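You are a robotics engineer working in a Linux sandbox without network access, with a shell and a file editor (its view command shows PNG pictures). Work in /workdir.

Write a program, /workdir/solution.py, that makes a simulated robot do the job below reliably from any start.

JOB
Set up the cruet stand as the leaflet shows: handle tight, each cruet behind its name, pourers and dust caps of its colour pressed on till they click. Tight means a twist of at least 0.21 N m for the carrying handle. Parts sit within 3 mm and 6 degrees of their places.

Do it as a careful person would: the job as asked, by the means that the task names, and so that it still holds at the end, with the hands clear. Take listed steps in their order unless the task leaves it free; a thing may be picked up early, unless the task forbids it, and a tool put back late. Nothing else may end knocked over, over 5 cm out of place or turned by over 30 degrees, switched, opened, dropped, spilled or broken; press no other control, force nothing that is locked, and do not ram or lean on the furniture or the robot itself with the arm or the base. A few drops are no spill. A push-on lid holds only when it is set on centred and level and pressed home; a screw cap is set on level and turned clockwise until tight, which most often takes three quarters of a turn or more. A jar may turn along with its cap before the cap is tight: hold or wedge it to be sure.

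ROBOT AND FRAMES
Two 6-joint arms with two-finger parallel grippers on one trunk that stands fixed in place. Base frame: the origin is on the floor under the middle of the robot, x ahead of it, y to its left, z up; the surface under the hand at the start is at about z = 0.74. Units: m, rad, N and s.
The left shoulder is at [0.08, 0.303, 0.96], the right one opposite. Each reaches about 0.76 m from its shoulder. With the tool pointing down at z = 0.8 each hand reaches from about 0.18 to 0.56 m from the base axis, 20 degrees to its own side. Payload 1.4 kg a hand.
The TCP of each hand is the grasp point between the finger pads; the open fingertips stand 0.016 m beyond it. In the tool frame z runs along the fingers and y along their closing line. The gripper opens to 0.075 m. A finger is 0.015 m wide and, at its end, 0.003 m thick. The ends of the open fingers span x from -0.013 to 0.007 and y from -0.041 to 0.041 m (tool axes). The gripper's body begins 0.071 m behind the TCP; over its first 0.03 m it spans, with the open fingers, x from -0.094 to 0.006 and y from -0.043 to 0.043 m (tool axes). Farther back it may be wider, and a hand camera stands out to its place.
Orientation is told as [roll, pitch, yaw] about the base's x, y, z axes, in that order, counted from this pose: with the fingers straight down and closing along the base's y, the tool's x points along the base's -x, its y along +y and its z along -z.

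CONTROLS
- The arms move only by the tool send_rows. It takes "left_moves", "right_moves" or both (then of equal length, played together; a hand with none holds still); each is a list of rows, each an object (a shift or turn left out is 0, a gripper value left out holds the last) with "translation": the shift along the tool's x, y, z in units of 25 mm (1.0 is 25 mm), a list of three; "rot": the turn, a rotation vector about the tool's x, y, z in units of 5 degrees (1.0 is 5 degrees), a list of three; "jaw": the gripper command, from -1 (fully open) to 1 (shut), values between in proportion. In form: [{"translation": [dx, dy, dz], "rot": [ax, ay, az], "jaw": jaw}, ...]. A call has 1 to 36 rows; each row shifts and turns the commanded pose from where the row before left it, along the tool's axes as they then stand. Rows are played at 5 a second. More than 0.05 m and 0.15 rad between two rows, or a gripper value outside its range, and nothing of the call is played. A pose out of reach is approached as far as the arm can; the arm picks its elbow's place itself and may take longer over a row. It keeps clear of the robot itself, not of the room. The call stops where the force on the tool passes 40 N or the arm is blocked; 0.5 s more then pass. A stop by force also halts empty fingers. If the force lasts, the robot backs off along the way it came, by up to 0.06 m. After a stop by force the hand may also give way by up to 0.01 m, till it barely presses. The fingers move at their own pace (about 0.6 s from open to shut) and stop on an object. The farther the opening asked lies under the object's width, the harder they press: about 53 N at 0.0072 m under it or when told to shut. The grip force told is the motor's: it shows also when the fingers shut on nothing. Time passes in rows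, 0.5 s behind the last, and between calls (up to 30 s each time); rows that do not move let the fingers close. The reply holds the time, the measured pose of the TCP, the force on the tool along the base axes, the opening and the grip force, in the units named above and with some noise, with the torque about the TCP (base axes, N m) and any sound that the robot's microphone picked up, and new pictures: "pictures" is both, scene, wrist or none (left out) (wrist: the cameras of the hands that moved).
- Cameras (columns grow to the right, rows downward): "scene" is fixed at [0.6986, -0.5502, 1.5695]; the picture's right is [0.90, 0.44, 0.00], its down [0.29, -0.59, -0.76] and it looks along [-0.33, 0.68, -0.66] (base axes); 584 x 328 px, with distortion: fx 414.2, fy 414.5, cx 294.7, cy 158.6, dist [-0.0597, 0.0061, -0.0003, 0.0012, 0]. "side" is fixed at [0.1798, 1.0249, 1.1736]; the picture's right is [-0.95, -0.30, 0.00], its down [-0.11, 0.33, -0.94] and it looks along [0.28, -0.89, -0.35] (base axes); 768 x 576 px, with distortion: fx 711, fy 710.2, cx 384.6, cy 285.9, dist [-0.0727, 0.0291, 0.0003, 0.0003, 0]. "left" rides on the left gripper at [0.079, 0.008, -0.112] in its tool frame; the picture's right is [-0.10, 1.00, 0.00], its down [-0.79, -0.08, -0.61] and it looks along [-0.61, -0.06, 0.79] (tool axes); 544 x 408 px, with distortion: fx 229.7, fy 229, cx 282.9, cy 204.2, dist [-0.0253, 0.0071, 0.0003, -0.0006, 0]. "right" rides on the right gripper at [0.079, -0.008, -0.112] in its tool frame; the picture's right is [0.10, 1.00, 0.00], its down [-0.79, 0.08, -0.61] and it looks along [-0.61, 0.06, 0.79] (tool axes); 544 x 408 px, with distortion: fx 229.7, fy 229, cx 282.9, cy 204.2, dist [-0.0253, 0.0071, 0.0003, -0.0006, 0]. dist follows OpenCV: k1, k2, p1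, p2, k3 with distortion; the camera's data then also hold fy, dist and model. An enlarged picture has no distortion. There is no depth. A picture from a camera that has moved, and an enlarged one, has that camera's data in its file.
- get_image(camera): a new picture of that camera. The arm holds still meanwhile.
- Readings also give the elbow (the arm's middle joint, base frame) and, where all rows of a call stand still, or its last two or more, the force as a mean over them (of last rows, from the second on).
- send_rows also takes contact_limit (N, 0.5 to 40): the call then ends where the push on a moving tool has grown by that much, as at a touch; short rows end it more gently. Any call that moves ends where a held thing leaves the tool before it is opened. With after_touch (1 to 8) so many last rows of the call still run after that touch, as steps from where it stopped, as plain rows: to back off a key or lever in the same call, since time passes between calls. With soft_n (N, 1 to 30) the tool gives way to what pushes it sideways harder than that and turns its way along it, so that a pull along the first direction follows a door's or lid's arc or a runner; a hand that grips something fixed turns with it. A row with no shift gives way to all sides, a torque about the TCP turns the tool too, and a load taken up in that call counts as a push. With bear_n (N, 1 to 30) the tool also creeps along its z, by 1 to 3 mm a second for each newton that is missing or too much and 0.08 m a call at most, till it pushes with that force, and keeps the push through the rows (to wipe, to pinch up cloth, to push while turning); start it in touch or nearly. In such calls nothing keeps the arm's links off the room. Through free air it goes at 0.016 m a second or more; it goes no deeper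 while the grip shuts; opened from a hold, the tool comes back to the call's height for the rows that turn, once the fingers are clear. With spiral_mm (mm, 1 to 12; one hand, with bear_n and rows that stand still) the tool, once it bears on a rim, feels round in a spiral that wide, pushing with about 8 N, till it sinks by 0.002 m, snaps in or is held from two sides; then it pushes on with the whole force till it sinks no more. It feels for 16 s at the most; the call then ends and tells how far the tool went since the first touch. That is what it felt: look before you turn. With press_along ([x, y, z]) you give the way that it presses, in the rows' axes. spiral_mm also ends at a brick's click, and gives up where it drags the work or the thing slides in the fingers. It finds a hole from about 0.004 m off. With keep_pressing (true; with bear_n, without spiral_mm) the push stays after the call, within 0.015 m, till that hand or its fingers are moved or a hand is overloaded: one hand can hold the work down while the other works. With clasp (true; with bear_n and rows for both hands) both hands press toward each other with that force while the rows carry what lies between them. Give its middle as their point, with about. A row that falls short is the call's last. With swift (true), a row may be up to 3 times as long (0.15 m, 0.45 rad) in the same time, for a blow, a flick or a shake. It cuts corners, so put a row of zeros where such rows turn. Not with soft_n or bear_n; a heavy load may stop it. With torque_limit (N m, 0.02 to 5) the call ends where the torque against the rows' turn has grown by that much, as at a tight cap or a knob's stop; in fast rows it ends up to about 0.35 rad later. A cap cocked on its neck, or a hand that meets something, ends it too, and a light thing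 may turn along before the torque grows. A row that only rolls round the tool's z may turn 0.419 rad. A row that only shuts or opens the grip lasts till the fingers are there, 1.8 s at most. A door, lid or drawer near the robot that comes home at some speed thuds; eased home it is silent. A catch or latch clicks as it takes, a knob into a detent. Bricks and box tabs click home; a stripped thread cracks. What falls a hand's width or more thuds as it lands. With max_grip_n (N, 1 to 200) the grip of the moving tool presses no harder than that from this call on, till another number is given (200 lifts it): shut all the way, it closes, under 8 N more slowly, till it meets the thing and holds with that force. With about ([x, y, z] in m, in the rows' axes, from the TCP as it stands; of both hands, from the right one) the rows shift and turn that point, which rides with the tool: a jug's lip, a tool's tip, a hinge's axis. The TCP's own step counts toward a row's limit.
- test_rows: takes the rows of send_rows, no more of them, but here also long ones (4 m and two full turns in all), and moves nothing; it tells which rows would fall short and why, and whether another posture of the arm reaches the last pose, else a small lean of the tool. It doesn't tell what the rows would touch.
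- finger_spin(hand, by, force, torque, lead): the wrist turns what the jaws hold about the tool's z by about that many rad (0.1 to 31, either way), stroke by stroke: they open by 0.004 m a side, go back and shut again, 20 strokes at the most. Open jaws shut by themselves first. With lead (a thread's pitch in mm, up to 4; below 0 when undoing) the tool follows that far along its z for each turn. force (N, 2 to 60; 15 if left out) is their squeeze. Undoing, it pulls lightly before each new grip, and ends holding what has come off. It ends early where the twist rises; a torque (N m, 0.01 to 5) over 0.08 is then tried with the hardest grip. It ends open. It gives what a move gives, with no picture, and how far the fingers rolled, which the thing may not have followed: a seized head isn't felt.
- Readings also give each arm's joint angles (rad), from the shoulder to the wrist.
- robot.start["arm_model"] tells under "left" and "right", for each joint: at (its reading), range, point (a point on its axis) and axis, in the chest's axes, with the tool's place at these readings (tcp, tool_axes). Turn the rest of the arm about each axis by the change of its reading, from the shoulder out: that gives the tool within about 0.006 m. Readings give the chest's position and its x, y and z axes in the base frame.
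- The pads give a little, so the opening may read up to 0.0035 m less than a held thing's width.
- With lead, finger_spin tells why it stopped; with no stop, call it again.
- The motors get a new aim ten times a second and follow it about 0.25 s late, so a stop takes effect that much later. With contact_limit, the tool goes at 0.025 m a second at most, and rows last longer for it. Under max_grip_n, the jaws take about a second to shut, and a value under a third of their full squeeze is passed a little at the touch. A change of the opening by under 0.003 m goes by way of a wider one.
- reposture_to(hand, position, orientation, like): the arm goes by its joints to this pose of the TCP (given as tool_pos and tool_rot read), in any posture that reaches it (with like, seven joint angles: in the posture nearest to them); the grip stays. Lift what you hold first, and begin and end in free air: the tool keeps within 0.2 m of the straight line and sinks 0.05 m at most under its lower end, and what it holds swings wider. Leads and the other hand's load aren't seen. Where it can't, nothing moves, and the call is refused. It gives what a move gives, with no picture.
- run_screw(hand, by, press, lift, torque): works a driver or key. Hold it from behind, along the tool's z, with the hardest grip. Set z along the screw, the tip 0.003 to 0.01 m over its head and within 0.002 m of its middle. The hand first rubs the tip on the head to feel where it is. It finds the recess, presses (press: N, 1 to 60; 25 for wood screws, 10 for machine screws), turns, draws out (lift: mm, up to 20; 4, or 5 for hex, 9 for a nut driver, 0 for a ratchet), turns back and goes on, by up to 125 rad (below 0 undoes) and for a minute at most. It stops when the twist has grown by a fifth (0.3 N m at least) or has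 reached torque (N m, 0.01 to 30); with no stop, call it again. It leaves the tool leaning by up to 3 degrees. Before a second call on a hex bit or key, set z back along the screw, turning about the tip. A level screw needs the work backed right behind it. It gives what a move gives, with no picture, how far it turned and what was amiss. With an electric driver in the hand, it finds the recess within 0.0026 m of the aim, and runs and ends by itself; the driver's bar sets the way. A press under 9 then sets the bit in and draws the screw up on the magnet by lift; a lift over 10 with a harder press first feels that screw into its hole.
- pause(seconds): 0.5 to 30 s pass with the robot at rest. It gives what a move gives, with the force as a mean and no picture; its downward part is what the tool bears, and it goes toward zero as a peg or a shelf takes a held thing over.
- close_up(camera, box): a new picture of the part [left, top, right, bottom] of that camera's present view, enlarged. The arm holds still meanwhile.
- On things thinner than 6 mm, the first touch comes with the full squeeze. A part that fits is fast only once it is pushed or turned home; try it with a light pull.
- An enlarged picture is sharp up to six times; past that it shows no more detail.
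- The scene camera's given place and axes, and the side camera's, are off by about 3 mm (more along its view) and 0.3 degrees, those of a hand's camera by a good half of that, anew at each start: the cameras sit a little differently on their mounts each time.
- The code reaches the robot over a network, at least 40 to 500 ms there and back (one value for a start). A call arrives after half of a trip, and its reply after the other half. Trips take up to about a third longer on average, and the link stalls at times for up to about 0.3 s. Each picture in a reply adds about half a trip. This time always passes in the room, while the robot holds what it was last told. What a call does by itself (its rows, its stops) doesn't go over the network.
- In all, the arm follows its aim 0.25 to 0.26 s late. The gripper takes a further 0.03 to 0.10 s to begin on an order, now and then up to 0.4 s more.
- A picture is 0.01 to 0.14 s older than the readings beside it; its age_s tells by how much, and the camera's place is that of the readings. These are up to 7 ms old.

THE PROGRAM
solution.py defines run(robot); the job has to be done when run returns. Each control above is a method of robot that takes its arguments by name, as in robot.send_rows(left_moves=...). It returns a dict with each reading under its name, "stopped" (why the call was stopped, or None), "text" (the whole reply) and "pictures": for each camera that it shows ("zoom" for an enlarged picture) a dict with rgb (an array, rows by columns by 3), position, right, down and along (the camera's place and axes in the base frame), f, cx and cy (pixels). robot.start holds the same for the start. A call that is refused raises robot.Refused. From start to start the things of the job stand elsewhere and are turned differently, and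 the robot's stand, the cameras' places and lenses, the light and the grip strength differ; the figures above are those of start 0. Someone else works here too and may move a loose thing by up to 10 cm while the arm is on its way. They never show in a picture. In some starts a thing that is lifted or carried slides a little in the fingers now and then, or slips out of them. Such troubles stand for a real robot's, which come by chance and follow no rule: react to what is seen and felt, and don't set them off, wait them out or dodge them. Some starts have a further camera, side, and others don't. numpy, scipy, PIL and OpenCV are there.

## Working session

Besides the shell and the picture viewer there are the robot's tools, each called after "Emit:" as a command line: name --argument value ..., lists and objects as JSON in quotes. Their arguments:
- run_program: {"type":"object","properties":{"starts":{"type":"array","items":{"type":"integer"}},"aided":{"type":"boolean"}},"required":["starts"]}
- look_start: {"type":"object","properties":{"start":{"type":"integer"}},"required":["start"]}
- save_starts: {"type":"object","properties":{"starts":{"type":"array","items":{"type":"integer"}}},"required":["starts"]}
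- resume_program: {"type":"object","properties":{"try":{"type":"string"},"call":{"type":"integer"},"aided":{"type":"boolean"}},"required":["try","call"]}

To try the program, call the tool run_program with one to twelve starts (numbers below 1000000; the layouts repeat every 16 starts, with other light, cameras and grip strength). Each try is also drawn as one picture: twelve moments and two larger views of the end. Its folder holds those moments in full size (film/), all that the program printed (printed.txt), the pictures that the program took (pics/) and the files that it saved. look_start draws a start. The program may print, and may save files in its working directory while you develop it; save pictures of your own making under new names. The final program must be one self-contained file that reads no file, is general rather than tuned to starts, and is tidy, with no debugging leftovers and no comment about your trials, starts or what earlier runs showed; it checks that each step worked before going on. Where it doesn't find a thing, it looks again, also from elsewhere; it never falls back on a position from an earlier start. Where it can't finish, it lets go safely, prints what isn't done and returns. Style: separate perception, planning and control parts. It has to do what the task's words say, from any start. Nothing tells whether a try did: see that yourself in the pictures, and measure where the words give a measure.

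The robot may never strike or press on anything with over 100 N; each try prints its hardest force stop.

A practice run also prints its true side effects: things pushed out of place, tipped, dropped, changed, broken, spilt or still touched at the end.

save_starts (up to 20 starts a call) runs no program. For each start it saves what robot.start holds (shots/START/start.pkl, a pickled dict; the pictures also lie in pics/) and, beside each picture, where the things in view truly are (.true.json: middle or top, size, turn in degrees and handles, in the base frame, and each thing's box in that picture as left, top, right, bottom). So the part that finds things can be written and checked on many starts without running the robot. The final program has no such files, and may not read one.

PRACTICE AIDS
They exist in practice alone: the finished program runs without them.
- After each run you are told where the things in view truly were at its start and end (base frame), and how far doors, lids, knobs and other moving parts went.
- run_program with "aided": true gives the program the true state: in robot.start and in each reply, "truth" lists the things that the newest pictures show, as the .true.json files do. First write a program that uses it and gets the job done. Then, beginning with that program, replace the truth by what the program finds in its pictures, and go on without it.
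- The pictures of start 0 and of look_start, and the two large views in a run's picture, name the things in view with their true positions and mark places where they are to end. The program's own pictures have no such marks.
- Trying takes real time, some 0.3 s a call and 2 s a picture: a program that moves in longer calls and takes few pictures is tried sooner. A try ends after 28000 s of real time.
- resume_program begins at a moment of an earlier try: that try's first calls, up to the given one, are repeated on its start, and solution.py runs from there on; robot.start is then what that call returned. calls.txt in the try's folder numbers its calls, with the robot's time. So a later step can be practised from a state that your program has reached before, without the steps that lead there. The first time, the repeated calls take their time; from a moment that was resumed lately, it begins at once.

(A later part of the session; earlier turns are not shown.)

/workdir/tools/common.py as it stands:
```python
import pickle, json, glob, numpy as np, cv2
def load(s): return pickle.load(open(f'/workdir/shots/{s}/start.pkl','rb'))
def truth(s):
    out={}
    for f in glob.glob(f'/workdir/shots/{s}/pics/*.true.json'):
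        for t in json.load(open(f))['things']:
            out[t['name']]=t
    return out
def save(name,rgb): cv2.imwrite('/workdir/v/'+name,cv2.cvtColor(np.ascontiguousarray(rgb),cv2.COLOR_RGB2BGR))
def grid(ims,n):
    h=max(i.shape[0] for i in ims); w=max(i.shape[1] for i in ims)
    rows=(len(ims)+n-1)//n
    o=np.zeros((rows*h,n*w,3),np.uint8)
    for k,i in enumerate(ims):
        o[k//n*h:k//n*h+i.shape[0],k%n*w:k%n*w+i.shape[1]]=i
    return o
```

Emit:
run_program --starts '[2,6,9]' --aided true

```text
start 2: the program ran to its end; ended at 139 s after 106 calls; force stops 0; side effects: none; picture: runs/004_start2/film.png
truly, at the start (base frame, m): marble base middle [0.4, 0.064, 0.787], turned -90.0 degrees; walnut guard middle [0.28, 0.22, 0.746], turned -173.0 degrees; oil cruet middle [0.478, 0.227, 0.804], turned -35.0 degrees; vinegar cruet middle [0.288, 0.3, 0.804], turned 173.0 degrees; carrying handle middle [0.451, -0.207, 0.806], turned -93.0 degrees; green pourer middle [0.455, -0.147, 0.783], turned -93.0 degrees; green dust cap middle [0.306, 0.008, 0.751], turned -60.0 degrees; red pourer middle [0.458, -0.089, 0.783], turned -93.0 degrees; red dust cap middle [0.303, -0.106, 0.751], turned -87.0 degrees; peg block middle [0.454, -0.149, 0.754], turned -93.0 degrees; leaflet middle [0.642, 0.117, 0.873], turned -93.0 degrees
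truly, at the end (base frame, m): marble base middle [0.4, 0.064, 0.787], turned -90.0 degrees; walnut guard middle [0.28, 0.22, 0.746], turned -173.0 degrees; oil cruet middle [0.478, 0.227, 0.804], turned -35.0 degrees; vinegar cruet middle [0.288, 0.3, 0.804], turned 173.0 degrees; carrying handle middle [0.451, -0.207, 0.806], turned -93.0 degrees; green pourer middle [0.455, -0.147, 0.783], turned -93.0 degrees; green dust cap middle [0.306, 0.008, 0.751], turned -60.0 degrees; red pourer middle [0.458, -0.089, 0.783], turned -93.0 degrees; red dust cap middle [0.303, -0.106, 0.751], turned -87.0 degrees; long dark slat middle [0.275, -0.498, 0.749], turned -90.0 degrees; green name slat middle [0.33, -0.498, 0.749], turned -90.0 degrees; long dark slat middle [0.385, -0.498, 0.749], turned -90.0 degrees; long dark slat middle [0.44, -0.498, 0.749], turned -90.0 degrees; long pale slat middle [0.495, -0.498, 0.749], turned -90.0 degrees; floor board middle [0.275, -0.723, 0.747], turned -90.0 degrees; floor board middle [0.337, -0.723, 0.747], turned -90.0 degrees
84]
left 22 err [-1.7826 -4.2854  6.9808] fk [0.2124 0.0588 0.1646] [-0.0396 -0.1154  0.0629]
left 23 err [-2.6922  3.2709  3.1361] fk [-0.2228  0.6079 -0.2325] [-0.0101  0.04    0.0531]
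left 24 err [ 0.8086  0.7188 -0.1823] fk [-0.2612 -0.0971 -0.0384] [ 0.0164  0.0212 -0.0781]
right 1 err [ 3.3507 -1.7799 -3.8608] fk [-0.033   0.1141 -0.2327] [0.0903 0.0107 0.0608]
right 2 err [-3.828   0.675   3.8956] fk [-0.2428 -0.1241 -0.526 ] [-0.0281  0.016  -0.0577]
right 3 err [ 2.1795 -2.8271 -1.3971] fk [ 0.1065  0.1013 -0.1555] [ 0.0394 -0.0003  0.0994]
right 4 err [ 1.3054  4.9141 -3.9746] fk [-0.0683 -0.0162  0.1876] [0.0813 0.0285 0.0289]
right 5 err [-1.934  -5.9527  4.7021] fk [0.1141 0.1328 0.2202] [0.1068 0.0196 0.1058]
right 6 err [-1.6831  3.203  -1.0362] fk [-0.2475  0.3394 -0.3294] [-0.0534  0.0395  0.023 ]
right 7 err [ 1.406  -1.9606  0.1307] fk [-0.3344 -0.3136 -0.3424] [-0.0184  0.0439  0.0509]
right 8 err [-1.5074  1.4592 -4.7448] fk [ 0.2623  0.0725 -0.161 ] [-0.043   0.0017 -0.0042]
right 9 err [0.7828 0.8034 7.1911] fk [ 0.0986 -0.0698  0.2496] [ 0.0655 -0.0047 -0.0164]
right 10 err [0.9943 0.2064 0.5163] fk [-0.1736 -0.1271  0.2724] [ 0.0732  0.071  -0.0033]
right 11 err [-2.5307  0.5924 -0.4037] fk [ 0.2609  0.2264 -0.2783] [-0.0051  0.0133 -0.0436]
right 12 err [ 0.9181  0.1547 -1.1268] fk [-0.1441  0.1112  0.0306] [0.0506 0.0028 0.0704]
right 13 err [ 0.3337 -1.8684  0.9919] fk [-0.3453  0.141  -0.5571] [-0.118   0.1261  0.032 ]
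right 14 err [ 1.4847  3.3503 -6.935 ] fk [-0.0799 -0.5185 -0.1186] [-0.0998  0.0302 -0.0738]
right 15 err [-3.0942 -2.489   5.4365] fk [0.0183 0.3457 0.1108] [-0.0659  0.0062  0.0633]
right 16 err [ 1.0032 -1.8449  1.7124] fk [-0.1487 -0.5152  0.0126] [-0.0797  0.0005  0.0223]
right 17 err [ -0.4593   1.0799 -11.3855] fk [-0.5258  0.3907  0.0464] [0.012  0.0038 0.1442]
right 18 err [1.3991 2.8172 5.5384] fk [-0.024   0.6569 -0.1423] [ 0.024  -0.037   0.0226]
right 19 err [-2.4698 -0.9135  3.4527] fk [ 0.1069  0.4585 -0.0393] [-0.0256 -0.0591  0.0402]
right 20 err [ 0.576  -0.5632  0.1513] fk [-0.0005 -0.1752  0.4007] [ 0.0222 -0.037   0.043 ]
right 21 err [ 3.5862  2.0673 -0.1954] fk [ 0.1105 -0.292  -0.4196] [-0.0659 -0.0152 -0.0056]
right 22 err [-4.8615 -1.5268 -5.8556] fk [-0.5666 -0.005  -0.3926] [-0.0569  0.0573  0.0309]
right 23 err [-1.795   2.6396  5.9545] fk [-0.0076  0.4295 -0.1859] [ 0.0643 -0.0264  0.1062]
right 24 err [ 3.0083 -2.207   1.7315] fk [-0.1796  0.4158  0.4105] [ 0.0299 -0.0394 -0.0193]

start 6: the program ran to its end; ended at 149 s after 106 calls; force stops 0; side effects: none; picture: runs/004_start6/film.png
truly, at the start (base frame, m): marble base middle [0.407, 0.118, 0.787], turned -84.0 degrees; walnut guard middle [0.275, 0.263, 0.746], turned -86.0 degrees; oil cruet middle [0.464, 0.301, 0.804], turned -49.0 degrees; vinegar cruet middle [0.402, 0.389, 0.804], turned -53.0 degrees; carrying handle middle [0.431, -0.182, 0.806], turned -108.0 degrees; green pourer middle [0.45, -0.125, 0.783], turned -108.0 degrees; green dust cap middle [0.264, -0.051, 0.751], turned -60.0 degrees; red pourer middle [0.467, -0.07, 0.783], turned -108.0 degrees; red dust cap middle [0.233, 0.001, 0.751], turned -67.0 degrees; peg block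 middle [0.449, -0.127, 0.754], turned -108.0 degrees; leaflet middle [0.619, 0.13, 0.873], turned -90.0 degrees
truly, at the end (base frame, m): marble base middle [0.407, 0.118, 0.787], turned -84.0 degrees; walnut guard middle [0.275, 0.263, 0.746], turned -86.0 degrees; oil cruet middle [0.464, 0.301, 0.804], turned -49.0 degrees; vinegar cruet middle [0.402, 0.389, 0.804], turned -53.0 degrees; carrying handle middle [0.431, -0.182, 0.806], turned -108.0 degrees; green pourer middle [0.45, -0.125, 0.783], turned -108.0 degrees; green dust cap middle [0.264, -0.051, 0.751], turned -60.0 degrees; red pourer middle [0.467, -0.07, 0.783], turned -108.0 degrees; red dust cap middle [0.233, 0.001, 0.751], turned -67.0 degrees; long dark slat middle [0.225, -0.448, 0.749], turned -90.0 degrees; green name slat middle [0.28, -0.448, 0.749], turned -90.0 degrees; long dark slat middle [0.335, -0.448, 0.749], turned -90.0 degrees; long dark slat middle [0.39, -0.448, 0.749], turned -90.0 degrees; long pale slat middle [0.445, -0.448, 0.749], turned -90.0 degrees; floor board middle [0.225, -0.673, 0.747], turned -90.0 degrees; floor board middle [0.287, -0.673, 0.747], turned -90.0 degrees
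.0076]
left 22 err [0.4021 0.0679 5.6543] fk [-0.5103 -0.4238 -0.1007] [ 0.0611  0.0565 -0.0272]
left 23 err [ 1.3557 -0.7717 -1.5523] fk [ 0.0656 -0.2984 -0.027 ] [-0.008  -0.0291 -0.0173]
left 24 err [ -1.828   -1.5638 -10.1633] fk [ 0.0429 -0.2988 -0.1845] [-0.1019 -0.0161  0.0881]
right 1 err [-2.9643  0.2958 -0.5319] fk [-0.0624 -0.1357 -0.1707] [-0.017   0.0219  0.0281]
right 2 err [ 2.1507  3.1201 -6.6608] fk [0.253  0.3317 0.3036] [ 0.1172 -0.0328 -0.0071]
right 3 err [-2.828  -0.225   8.4956] fk [0.0115 0.0185 0.0966] [ 0.0306 -0.0507 -0.0354]
right 4 err [ 3.0795 -0.2271  0.5029] fk [-0.0414 -0.1112  0.0688] [-0.0104  0.0055  0.0702]
right 5 err [ 1.4054  2.9141 -7.2746] fk [-0.1882  0.2357 -0.599 ] [-0.0878  0.0556  0.048 ]
right 6 err [-0.934  -5.5527  6.2021] fk [ 0.0826 -0.0607  0.1763] [0.0341 0.1312 0.0393]
right 7 err [-3.2831  2.203   0.2638] fk [-0.1493 -0.0041 -0.0423] [0.0056 0.1015 0.0147]
right 8 err [ 1.706  -0.3606  0.9307] fk [0.0824 0.3311 0.2518] [-0.0298 -0.0473 -0.0132]
right 9 err [-0.2074 -0.2408 -8.0448] fk [ 0.1778  0.0823 -0.3844] [ 0.0023 -0.0094  0.045 ]
right 10 err [1.0828 0.2034 9.5911] fk [0.178  0.0334 0.2326] [-0.014  -0.026  -0.0991]
right 11 err [-1.3307  1.0924 -2.9037] fk [-0.0462 -0.2103  0.2486] [ 0.0152  0.0049 -0.0743]
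right 12 err [ 0.8337 -0.9684 -6.2081] fk [ 0.2313 -0.1403 -0.4084] [-0.0634 -0.0425  0.0144]
right 13 err [ 1.6847 -0.6497 -1.135 ] fk [ 0.1926 -0.1227  0.3739] [ 0.0998 -0.0612  0.0009]
right 14 err [-2.8942  0.711   8.5365] fk [0.2881 0.3059 0.3865] [ 0.1187 -0.1551  0.0052]
right 15 err [ 0.8032 -2.0449  0.7124] fk [-0.1266 -0.3445 -0.0211] [ 0.0311  0.0757 -0.0772]
right 16 err [-0.7009  2.7172 -6.1616] fk [0.1115 0.0748 0.2554] [-0.0248 -0.0047  0.0583]
right 17 err [-1.1698 -2.3135  4.9527] fk [ 0.0673 -0.5618 -0.0735] [-0.051  -0.0026 -0.097 ]
right 18 err [0.676  2.8368 1.4513] fk [ 0.4021 -0.2875 -0.201 ] [ 0.0804  0.0401 -0.0377]
right 19 err [ 1.8862  0.6673 -1.1954] fk [-0.5153  0.0468  0.05  ] [-0.1239  0.0492  0.0336]
right 20 err [-3.3615 -0.9268 -4.4556] fk [ 0.2554 -0.5679 -0.5053] [-0.0892  0.0015 -0.0629]
right 21 err [0.2083 1.393  5.2315] fk [ 0.1649 -0.4095  0.0256] [ 0.0345  0.0201 -0.0051]
right 22 err [  3.6872  -2.396  -10.3729] fk [ 0.4334 -0.3896  0.3451] [ 0.0032 -0.1394 -0.0495]
right 23 err [-3.6986  1.3228 11.5868] fk [-0.6082  0.2103  0.139 ] [-0.0212  0.0443 -0.0764]
right 24 err [ 2.5878 -4.051  -1.2722] fk [-0.1247  0.1447  0.031 ] [0.0441 0.09   0.0503]

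start 9: the program ran to its end; ended at 140 s after 106 calls; force stops 0; side effects: none; picture: runs/004_start9/film.png
truly, at the start (base frame, m): marble base middle [0.441, 0.074, 0.787], turned 120.0 degrees; walnut guard middle [0.299, 0.177, 0.746], turned 80.0 degrees; oil cruet middle [0.413, 0.256, 0.804], turned -18.0 degrees; vinegar cruet middle [0.402, 0.401, 0.804], turned -148.0 degrees; carrying handle middle [0.455, -0.212, 0.806], turned -85.0 degrees; green pourer middle [0.45, -0.152, 0.783], turned -85.0 degrees; green dust cap middle [0.337, -0.068, 0.751], turned -100.0 degrees; red pourer middle [0.445, -0.095, 0.783], turned -85.0 degrees; red dust cap middle [0.233, -0.058, 0.751], turned -29.0 degrees; peg block middle [0.45, -0.154, 0.754], turned -85.0 degrees; long dark slat middle [0.275, -0.498, 0.749], turned -90.0 degrees; green name slat middle [0.33, -0.498, 0.749], turned -90.0 degrees; long dark slat middle [0.385, -0.498, 0.749], turned -90.0 degrees; leaflet middle [0.66, 0.149, 0.873], turned -95.0 degrees; long dark slat middle [0.44, -0.498, 0.749], turned -90.0 degrees
truly, at the end (base frame, m): marble base middle [0.441, 0.074, 0.787], turned 120.0 degrees; walnut guard middle [0.299, 0.177, 0.746], turned 80.0 degrees; oil cruet middle [0.413, 0.256, 0.804], turned -18.0 degrees; vinegar cruet middle [0.402, 0.401, 0.804], turned -148.0 degrees; carrying handle middle [0.455, -0.212, 0.806], turned -85.0 degrees; green pourer middle [0.45, -0.152, 0.783], turned -85.0 degrees; green dust cap middle [0.337, -0.068, 0.751], turned -100.0 degrees; red pourer middle [0.445, -0.095, 0.783], turned -85.0 degrees; red dust cap middle [0.233, -0.058, 0.751], turned -29.0 degrees; long dark slat middle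 [0.275, -0.498, 0.749], turned -90.0 degrees; green name slat middle [0.33, -0.498, 0.749], turned -90.0 degrees; long dark slat middle [0.385, -0.498, 0.749], turned -90.0 degrees; long dark slat middle [0.44, -0.498, 0.749], turned -90.0 degrees; long pale slat middle [0.495, -0.498, 0.749], turned -90.0 degrees; floor board middle [0.275, -0.723, 0.747], turned -90.0 degrees; floor board middle [0.337, -0.723, 0.747], turned -90.0 degrees
.0942]
left 22 err [ 0.7923 -1.3461  1.4335] fk [-0.0323 -0.1239 -0.0687] [ 0.0629 -0.0195 -0.071 ]
left 23 err [ 2.647   1.1317 -6.0771] fk [-0.0581 -0.4947  0.1079] [-0.0067 -0.0305 -0.0269]
left 24 err [-0.7702 -1.5359 -0.7987] fk [-0.321  -0.0535  0.0069] [ 0.0633  0.043  -0.1006]
right 1 err [-0.6946 -2.5859 -1.6746] fk [0.3732 0.7067 0.1885] [ 0.1466 -0.0612  0.106 ]
right 2 err [0.766  0.2473 1.3021] fk [-0.1631  0.0664 -0.3235] [0.0523 0.0087 0.0325]
right 3 err [0.7169 5.103  0.4638] fk [-0.0812 -0.1647  0.2905] [-0.0371 -0.001  -0.0952]
right 4 err [ 0.606  -3.4606 -0.5693] fk [ 0.069   0.3771 -0.0431] [-0.0344 -0.0193  0.0306]
right 5 err [-2.7074  1.4592 -5.6448] fk [-0.1838  0.5604  0.2785] [ 0.1045 -0.0263  0.0124]
right 6 err [2.7828 0.1034 7.6911] fk [ 0.1254 -0.2518 -0.116 ] [-0.0445 -0.0216 -0.1487]
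right 7 err [-3.8663  1.1316 -8.8081] fk [ 0.0927 -0.0477  0.6052] [0.0199 0.0449 0.0627]
right 8 err [ 3.6847 -2.4497  2.065 ] fk [ 0.0165  0.0312 -0.0639] [ 0.0258  0.0243 -0.0129]
right 9 err [-2.5942  0.911   5.9365] fk [-0.2209  0.2512  0.2397] [-0.0215  0.0007  0.0718]
right 10 err [ 1.9032 -2.3449  0.9124] fk [-0.0323  0.4997  0.276 ] [0.0314 0.0538 0.0496]
right 11 err [ -1.2593   0.8799 -10.3855] fk [ 0.104 -0.176  0.251] [0.0277 0.0309 0.0644]
right 12 err [-0.0009  1.4172  3.8384] fk [ 0.1566 -0.4005 -0.4606] [-0.1276  0.0456 -0.1047]
right 13 err [-0.3698 -0.1135  4.2527] fk [-0.7254  0.2988 -0.3438] [-0.022   0.1156  0.0333]
right 14 err [ 0.7862 -1.1327  1.1046] fk [-0.1672  0.1509  0.1441] [-0.0475 -0.1099 -0.0319]
right 15 err [-0.7615  2.3732 -0.8556] fk [-0.3984  0.0808 -0.3683] [-0.0846 -0.0217  0.0473]
right 16 err [ 1.805  -0.1604  1.7545] fk [ 0.4048 -0.0196 -0.2304] [ 0.0118 -0.0188 -0.0876]
right 17 err [-2.8917  1.293   0.7315] fk [0.0598 0.1221 0.4686] [ 0.0209 -0.066  -0.0675]
right 18 err [  1.5872  -3.396  -11.1729] fk [ 0.1587  0.0064 -0.1464] [-0.0016  0.0598 -0.0172]
right 19 err [0.1014 4.7228 8.5868] fk [0.1518 0.0225 0.1965] [ 0.022  -0.0095 -0.0106]
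right 20 err [-0.8122 -3.351   5.3278] fk [ 0.2321 -0.0012 -0.2468] [-0.009   0.0194  0.019 ]
right 21 err [-1.9265 -0.3185 -6.479 ] fk [ 0.3927 -0.0918  0.5583] [ 0.0693 -0.0623 -0.0445]
right 22 err [-0.3676 -0.9405  4.2161] fk [-0.4787 -0.0257 -0.4004] [-0.0093  0.0792  0.056 ]
right 23 err [ 1.8772 -1.7718  0.4195] fk [-0.6782 -0.0124 -0.3931] [-0.0382  0.0293  0.0137]
right 24 err [ 0.3586  3.9025 -7.0751] fk [0.0336 0.4136 0.059 ] [ 0.0628 -0.0425 -0.0039]
```

```bash
cd /workdir; ls runs; ls -la runs/004*; head -12 runs/004*/printed.txt
```

```text
002_start0
003_start2
004_start2
004_start6
004_start9
runs/004_start2:
total 38316
drwxr-xr-x 4 agent agent     4096 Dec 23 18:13 .
drwxr-xr-x 7 agent agent     4096 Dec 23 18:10 ..
-rw-r--r-- 1 agent agent     2094 Jan  1  1970 calls.txt
drwxr-xr-x 2 agent agent     4096 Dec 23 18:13 film
-rw-r--r-- 1 agent agent  1522811 Jan  1  1970 film.png
-rw-r--r-- 1 agent agent 37671921 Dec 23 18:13 log.pkl
drwxr-xr-x 2 agent agent     4096 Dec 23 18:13 pics
-rw-r--r-- 1 agent agent     4425 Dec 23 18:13 printed.txt
-rw-r--r-- 1 agent agent     5092 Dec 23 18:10 solution.py

runs/004_start6:
total 38312
drwxr-xr-x 4 agent agent     4096 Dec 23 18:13 .
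drwxr-xr-x 7 agent agent     4096 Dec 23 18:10 ..
-rw-r--r-- 1 agent agent     2098 Jan  1  1970 calls.txt
drwxr-xr-x 2 agent agent     4096 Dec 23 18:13 film
-rw-r--r-- 1 agent agent  1511857 Jan  1  1970 film.png
-rw-r--r-- 1 agent agent 37675996 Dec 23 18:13 log.pkl
drwxr-xr-x 2 agent agent     4096 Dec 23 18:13 pics
-rw-r--r-- 1 agent agent     4401 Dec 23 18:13 printed.txt
-rw-r--r-- 1 agent agent     5092 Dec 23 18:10 solution.py

runs/004_start9:
total 38204
drwxr-xr-x 4 agent agent     4096 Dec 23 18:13 .
drwxr-xr-x 7 agent agent     4096 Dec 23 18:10 ..
-rw-r--r-- 1 agent agent     2096 Jan  1  1970 calls.txt
drwxr-xr-x 2 agent agent     4096 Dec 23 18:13 film
-rw-r--r-- 1 agent agent  1405380 Jan  1  1970 film.png
-rw-r--r-- 1 agent agent 37674916 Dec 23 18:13 log.pkl
drwxr-xr-x 2 agent agent     4096 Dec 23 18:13 pics
-rw-r--r-- 1 agent agent     4407 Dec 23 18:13 printed.txt
-rw-r--r-- 1 agent agent     5092 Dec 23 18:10 solution.py
==> runs/004_start2/printed.txt <==
left 1 err [ 1.3929 -2.1759 -1.9282] fk [ 0.0861 -0.2024  0.1517] [ 0.0447 -0.0293 -0.0476]
left 2 err [-3.4544  1.7771  1.6764] fk [-0.1707  0.0268 -0.3056] [ 0.047  -0.0243  0.0403]
left 3 err [ 0.0067 -1.9039  2.9898] fk [ 0.0873 -0.141  -0.3328] [ 0.0018  0.0305 -0.0175]
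left 4 err [2.9398 0.3594 1.8355] fk [ 0.113  -0.0484 -0.1767] [-0.0075 -0.0521  0.0176]
left 5 err [-1.8748 -2.2674 -5.3927] fk [ 0.4664 -0.2801  0.4602] [-0.0704 -0.1477  0.0041]
left 6 err [-3.2863  2.8868  2.743 ] fk [-0.2657 -0.2448 -0.2663] [-0.062   0.0517  0.0562]
left 7 err [ 3.2434 -0.3962 -4.815 ] fk [-0.3295 -0.3513 -0.4369] [ 0.0197  0.1057 -0.1368]
left 8 err [-2.6511  0.3864  6.6106] fk [ 0.1806 -0.0107  0.2214] [-0.0162 -0.0187 -0.0379]
left 9 err [ 0.4222 -3.7006 -1.8779] fk [ 0.1719  0.1471 -0.1994] [-0.0694  0.0039 -0.0355]
left 10 err [ 1.535   2.2293 -3.6978] fk [-0.2647  0.0682  0.1736] [-0.0303  0.0077  0.0416]
left 11 err [-1.1947  2.1375  5.2113] fk [-0.0153  0.2736  0.3395] [-0.0034 -0.0542 -0.0663]
left 12 err [1.5451 2.2745 2.1605] fk [ 0.2436 -0.2606 -0.0651] [ 0.0669 -0.0115  0.0033]

==> runs/004_start6/printed.txt <==
left 1 err [ 1.2929  0.1241 -2.6282] fk [-0.1065  0.3748 -0.03  ] [0.0169 0.0869 0.0806]
left 2 err [-1.9715  2.7435  2.5052] fk [-0.4564 -0.0965  0.06  ] [ 0.0219  0.0766 -0.0248]
left 3 err [-0.3933 -1.6039  2.8898] fk [ 0.0034 -0.0166  0.0399] [-0.092   0.0028  0.0881]
left 4 err [ 0.1398  3.1594 -5.4645] fk [ 0.0864  0.4098 -0.3359] [ 0.0719  0.0715 -0.0043]
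left 5 err [-0.2748 -4.9674  0.7073] fk [ 0.229  -0.0236  0.2663] [ 0.0055 -0.1356  0.0479]
left 6 err [-1.4863  2.7868  4.743 ] fk [ 0.2252 -0.0634  0.1864] [-0.0012  0.0118 -0.0677]
left 7 err [-0.4635 -0.2979  2.0254] fk [ 0.4185  0.1081 -0.2905] [-0.0137 -0.0309 -0.0623]
left 8 err [-0.2566 -2.2962 -3.415 ] fk [-0.0191 -0.2831 -0.3683] [-0.009   0.0127  0.0616]
left 9 err [-0.1511  1.7864  4.2106] fk [-0.0873 -0.1207  0.0383] [ 0.0015 -0.0404 -0.0877]
left 10 err [-2.0236 -3.456   1.214 ] fk [-0.2184 -0.0399 -0.2368] [0.0131 0.0818 0.0327]
left 11 err [ 0.2928  1.9164 -4.2826] fk [0.0859 0.0757 0.1125] [-0.0952  0.0078  0.1149]
left 12 err [-0.0778  2.0994 -0.0779] fk [ 0.4492 -0.2035  0.3194] [-0.0319 -0.1282 -0.0493]

==> runs/004_start9/printed.txt <==
left 1 err [-1.5071 -0.6759 -1.9282] fk [-0.1795  0.1351 -0.5032] [0.0145 0.1013 0.1025]
left 2 err [-1.3748  0.6326  0.8073] fk [ 0.4885 -0.2344  0.2858] [-0.0727 -0.0298  0.0375]
left 3 err [2.6434 1.9038 1.685 ] fk [-0.4729 -0.0442 -0.0105] [ 0.0783  0.0406 -0.0713]
left 4 err [-1.4072 -3.4836  0.2174] fk [-0.0955 -0.3827 -0.3041] [-0.043   0.0265 -0.0003]
left 5 err [ 1.6222  0.0994 -4.7779] fk [-0.2553  0.3876  0.1956] [ 0.0207  0.0073 -0.0657]
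left 6 err [-0.865  -0.3707 -2.9978] fk [-0.1536  0.0095 -0.2879] [0.1035 0.0506 0.0176]
left 7 err [-0.5947  1.3375  6.1113] fk [-0.0602  0.1919 -0.0762] [0.0429 0.0462 0.1615]
left 8 err [0.1451 2.2745 0.4605] fk [ 0.2657  0.5652 -0.1133] [ 0.1621 -0.0282  0.0061]
left 9 err [-3.0028 -0.8369  1.0615] fk [-0.0257  0.0952 -0.4753] [ 0.1432 -0.022  -0.0325]
left 10 err [-0.9766 -2.9506 -6.6906] fk [0.067  0.1063 0.3687] [-0.0148 -0.1255 -0.044 ]
left 11 err [ 1.0902 -0.8859  7.2745] fk [ 0.2318 -0.5325 -0.2004] [ 0.0326 -0.0327  0.0035]
left 12 err [-1.6117 -0.5267 -5.5471] fk [-0.1716 -0.2567 -0.0011] [-0.0504  0.0052 -0.0324]
```

```bash
cd /workdir && df -h . | tail -1 && cat >> tools/common.py <<'E'
def log(run): return pickle.load(open(f'/workdir/runs/{run}/log.pkl','rb'))
E
cat > tools/a.py <<'E'
from common import *
ims=[]
for run,ks in (('004_start2',(0,4,30)),('004_start6',(1,7,33)),('004_start9',(0,10,40))):
    Z=[r['pictures']['zoom'] for n,k,r in log(run) if n=='close_up']
    ims+=[cv2.resize(Z[k]['rgb'],(512,384),interpolation=cv2.INTER_AREA) for k in ks]
save('a.png',grid(ims,3))
E
cd tools; python3 a.py
```

```text
/dev/vda        252G  1.6G   80G   2% /
```

View /workdir/v/a.png

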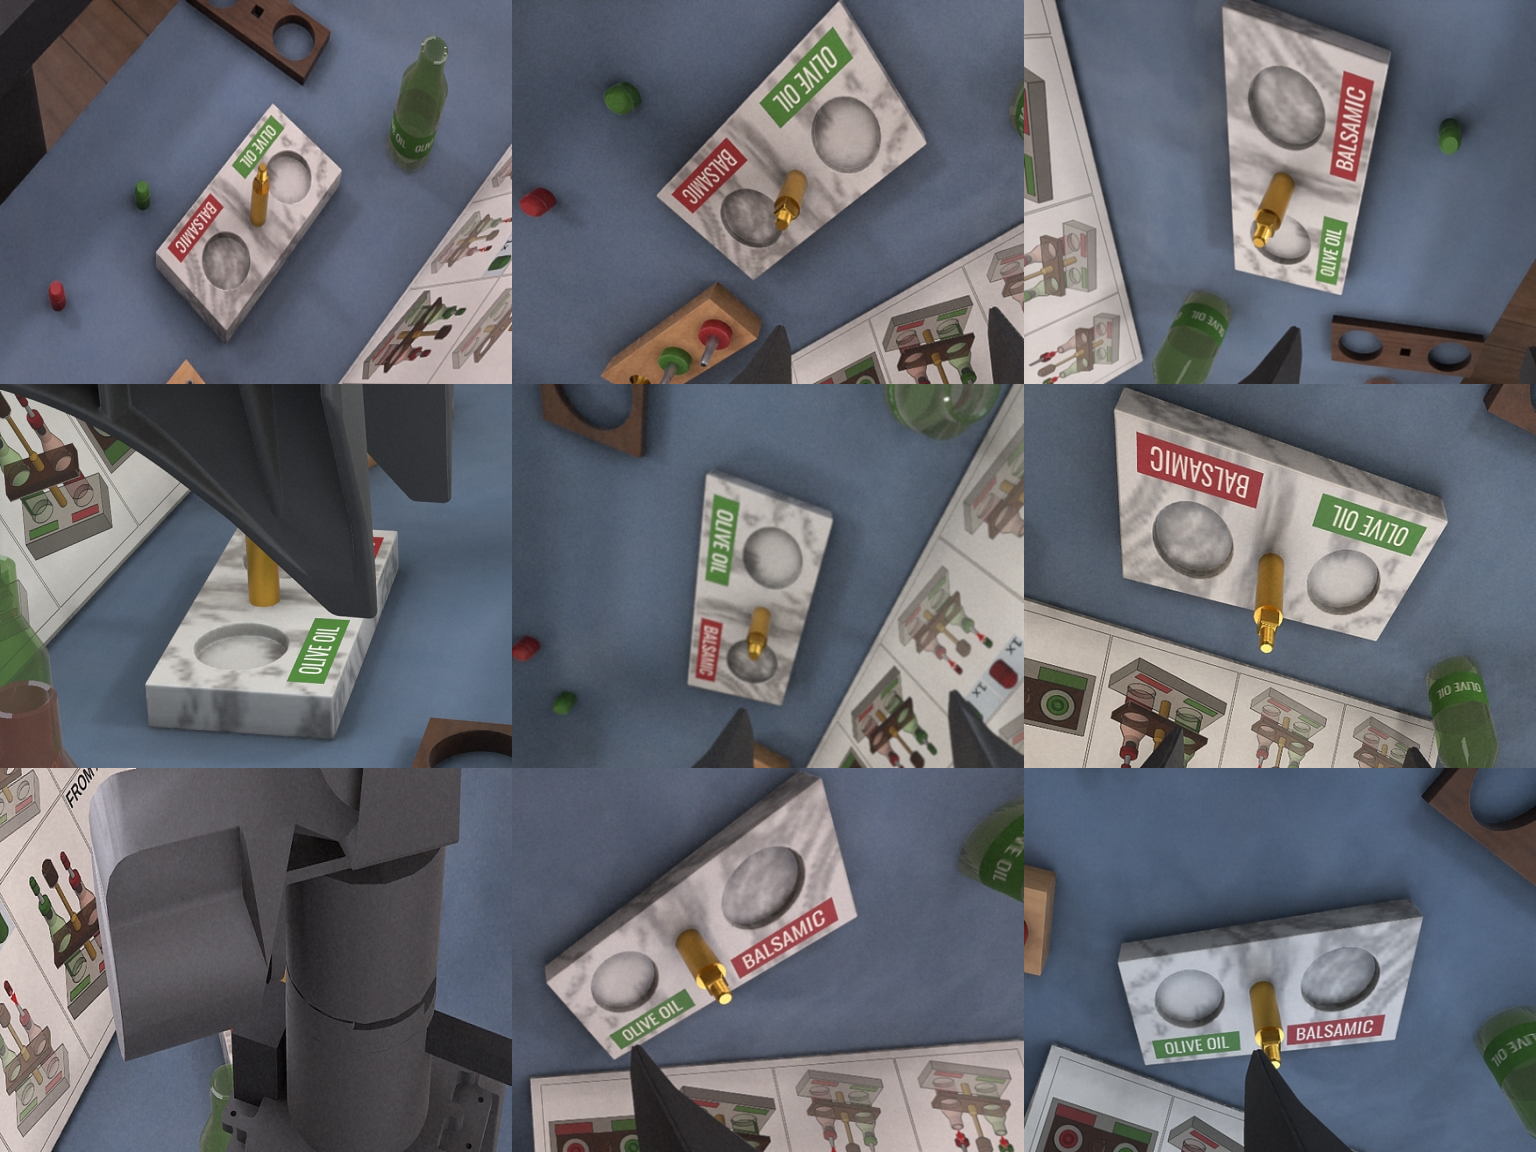

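```bash
cd /workdir && cat > tools/a.py <<'E'
from common import *
from scipy.optimize import least_squares
np.set_printoptions(precision=1,suppress=True)
def cam(k): 
    j=json.load(open(f'/workdir/runs/002_start0/pics/00{k}_zoom.json')); return j,np.array([[j['f'],0,j['cx']],[0,j['f'],j['cy']],[0,0,1]])
j,K=cam(5)
obj=np.array([[-88,-45,0],[-88,45,0],[88,45,0],[88,-45,0.]]); img=np.array([[107,173],[362,82],[672,343],[388,476.]])
ok,rv,tv=cv2.solvePnP(obj,img,K,None,flags=cv2.SOLVEPNP_IPPE); R=cv2.Rodrigues(rv)[0]; C=(-R.T@tv).ravel()
print('cam',C)
def ray(u): return R.T@np.linalg.inv(K)@[u[0],u[1],1]
def onz(u,z=0): d=ray(u); return C+d*(z-C[2])/d[2]
def onv(u,xy):
    d=ray(u); n=np.r_[np.array(xy)-C[:2],0]; t=(np.r_[xy,0]-C)@n/(d@n); P=C+d*t; return np.array([np.hypot(*(P[:2]-xy)),P[2]])
for u in [(138,180),(191,160),(282,253),(228,274),(279,327),(336,305),(448,416),(390,444),(401,322),(566,318),(484,271),(484,372),(249,175),(325,133),(325,215),(373,245),(427,243)]: print(u,onz(u))
print('bottom',onv((394,547),(88,-45)),onv((671,412),(88,45)))
xy=onz((400,244))[:2]; print(xy)
for u in [(365,112),(420,108),(375,50),(402,48),(387,35),(390,72),(366,85),(415,80)]: print(u,onv(u,xy))
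def world(k,xy,us):
    j,K=cam(k); A=np.array([j['right'],j['down'],j['along']]); C=np.array(j['position'])*1000; out=[]
    for u in us:
        d=A.T@np.linalg.inv(K)@[u[0],u[1],1]; n=np.r_[np.array(xy)-C[:2],0]; P=C+d*((np.r_[xy,0]-C)@n/(d@n)); out.append([(P[:2]-xy)@A[0,:2],P[2]-740])
    print(np.array(out).T)
world(7,(463,348),[(168,510),(322,508),(165,450),(321,450),(163,355),(321,352),(158,228),(318,226),(191,165),(279,163),(188,85),(279,84),(198,85),(270,84)])
world(6,(535,11),[(357,297),(432,295),(357,270),(432,268),(381,267),(407,266),(384,220),(402,220),(385,180),(402,180)])
world(6,(502,-39),[(511,110),(534,110),(512,255),(534,255),(496,262),(548,262),(482,90)])
world(8,(381,-4),[(101,389),(174,389),(103,330),(175,330),(105,307),(175,307),(117,288),(163,288)])
E
cd tools; python3 a.py
```

```text
cam [ 532.  -274.1  408.9]
(138, 180) [-78.4 -38.9   0. ]
(191, 160) [-78.9 -21.    0. ]
(282, 253) [-16.5 -21.4   0. ]
(228, 274) [-16.6 -38.7   0. ]
(279, 327) [ 15.  -38.5   0. ]
(336, 305) [ 15.7 -20.9   0. ]
(448, 416) [ 77.  -20.6   0. ]
(390, 444) [ 77.4 -38.5   0. ]
(401, 322) [ 33.8 -10.1   0. ]
(566, 318) [60.6 27.9  0. ]
(484, 271) [27.4 21.3  0. ]
(484, 372) [67.  -3.3  0. ]
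(249, 175) [-60.1 -10.3   0. ]
(325, 133) [-67.4  20.1   0. ]
(325, 215) [-26.3  -1.9   0. ]
(373, 245) [-3.7  1.9  0. ]
(427, 243) [ 5.1 15.2  0. ]
bottom [  0.4 -22.7] [  0.4 -23.3]
[0.7 8.6]
(365, 112) [ 7.9 46. ]
(420, 108) [ 7.9 45.7]
(375, 50) [ 4.  66.1]
(402, 48) [ 3.7 66. ]
(387, 35) [ 0.4 70.6]
(390, 72) [ 0.1 58.5]
(366, 85) [ 7.1 54.9]
(415, 80) [ 6.9 55.2]
[[-25.   19.  -25.1  19.1 -24.5  19.7 -24.3  19.6 -14.6   9.3 -14.6   9.9
  -11.9   7.5]
 [ -0.   -1.7  19.5  17.3  49.8  48.7  89.1  87.9 107.8 107.4 131.5 130.9
  131.4 131. ]]
[[-16.5  10.9 -16.3  11.   -7.6   1.9  -6.3   0.2  -5.7   0.4]
 [ 30.5  31.   41.   41.5  42.1  42.4  60.2  60.1  75.4  75.3]]
[[ -6.7   1.8  -6.2   2.1 -12.2   7.3 -17.4]
 [ 90.   90.   33.   33.   30.2  30.3  97.7]]
[[-9.3  5.7 -9.3  5.4 -9.1  5.2 -6.8  2.6]
 [ 1.7  2.4 14.9 15.6 20.  20.7 24.3 24.8]]
```

```bash
cd /workdir && cat > tools/a.py <<'E'
from common import *
np.set_printoptions(precision=2,suppress=True,linewidth=200)
def feat(rgb):
    l=np.log(rgb.astype('f4')+8); return np.stack([l[...,0]-l[...,1],l[...,2]-l[...,1],l.mean(-1)],-1)
def tab(rgb):
    f=feat(cv2.GaussianBlur(rgb,(0,0),1.5)).reshape(-1,3); m=(f[:,1]-f[:,0]>0.22)&(f[:,2]>3.8); return np.median(f[m],0),f[m].std(0),m.mean()
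for s in range(16):
    print(s,*[tab(p['rgb'])[0] for c,p in load(s)['pictures'].items()])
for run in ('004_start2','004_start9'):
  Z=[r['pictures']['zoom'] for n,k,r in log(run) if n=='close_up']
  for z in Z[2:50:5]: print(*tab(z['rgb']))
ims=[load(s)['pictures']['left']['rgb'][150:300,170:410] for s in range(8)]
save('a.png',cv2.resize(grid(ims,4),None,fx=1.5,fy=1.5))
E
cd tools; python3 a.py
```

```text
0 [-0.13  0.18  4.71] [-0.14  0.18  4.71] [-0.16  0.22  4.66] [-0.13  0.16  4.79]
1 [-0.15  0.17  4.88] [-0.12  0.14  5.02] [-0.15  0.16  4.88] [-0.09  0.15  4.58]
2 [-0.07  0.17  4.85] [-0.1   0.15  4.73] [-0.09  0.16  4.69] [-0.11  0.17  4.73]
3 [-0.09  0.16  4.77] [-0.12  0.17  4.76] [-0.14  0.19  4.66] [-0.12  0.17  4.64]
4 [-0.1   0.13  4.7 ] [-0.11  0.16  4.6 ] [-0.13  0.15  4.68] [-0.1   0.13  4.81]
5 [-0.13  0.17  4.62] [-0.07  0.16  4.75] [-0.12  0.19  4.93] [-0.14  0.19  4.65]
6 [-0.11  0.16  4.73] [-0.11  0.13  4.7 ] [-0.13  0.15  4.66] [-0.15  0.15  4.76]
7 [-0.11  0.17  4.68] [-0.1   0.17  4.64] [-0.11  0.16  4.65] [-0.14  0.2   4.66]
8 [-0.12  0.15  4.65] [-0.11  0.15  4.53] [-0.1   0.15  4.64] [-0.1   0.14  4.68]
9 [-0.09  0.16  4.64] [-0.17  0.2   4.69] [-0.08  0.17  4.84] [-0.06  0.17  4.65]
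10 [-0.1   0.17  4.75] [-0.08  0.15  4.83] [-0.15  0.17  4.89] [-0.09  0.14  4.85]
11 [-0.16  0.21  4.71] [-0.14  0.22  4.65] [-0.11  0.19  4.59] [-0.15  0.19  4.86]
12 [-0.11  0.2   4.75] [-0.13  0.21  4.74] [-0.14  0.22  4.55] [-0.05  0.18  4.73]
13 [-0.12  0.18  4.67] [-0.12  0.16  4.55] [-0.19  0.2   4.68] [-0.14  0.17  4.59]
14 [-0.08  0.18  4.74] [-0.1   0.17  4.59] [-0.16  0.2   4.83] [-0.13  0.19  4.85]
15 [-0.12  0.15  4.58] [-0.1   0.16  4.82] [-0.12  0.16  4.87] [-0.1   0.13  4.77]
[-0.09  0.16  4.71] [0.01 0.01 0.1 ] 0.37897238163558106
[-0.08  0.16  4.68] [0.01 0.01 0.11] 0.42932209469153515
[-0.08  0.16  4.72] [0.01 0.01 0.12] 0.2834603658536585
[-0.08  0.16  4.68] [0.01 0.01 0.11] 0.4144010043041607
[-0.08  0.16  4.8 ] [0.01 0.01 0.11] 0.32118005738880917
[-0.1   0.15  4.72] [0.01 0.01 0.1 ] 0.37022058823529413
[-0.1   0.15  4.74] [0.01 0.01 0.14] 0.4514392037302726
[-0.1   0.15  4.69] [0.01 0.01 0.13] 0.5240046628407461
[-0.1   0.15  4.72] [0.01 0.01 0.12] 0.43179698708751796
[-0.1   0.15  4.68] [0.01 0.01 0.12] 0.5424901362984218
[-0.08  0.16  4.66] [0.01 0.01 0.08] 0.4827430057388809
[-0.08  0.17  4.57] [0.01 0.01 0.09] 0.3722695480631277
[-0.08  0.16  4.66] [0.01 0.01 0.08] 0.3455030487804878
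[-0.08  0.16  4.61] [0.01 0.01 0.1 ] 0.3418624461979914
[-0.08  0.16  4.75] [0.01 0.01 0.11] 0.331922525107604
[-0.17  0.21  4.65] [0.02 0.02 0.15] 0.5694404591104735
[-0.17  0.21  4.62] [0.02 0.02 0.15] 0.5771475968436155
[-0.17  0.21  4.63] [0.02 0.02 0.14] 0.5792996771879484
[-0.17  0.21  4.51] [0.02 0.02 0.13] 0.5856707317073171
[-0.17  0.21  4.55] [0.01 0.01 0.13] 0.6500089670014347
```

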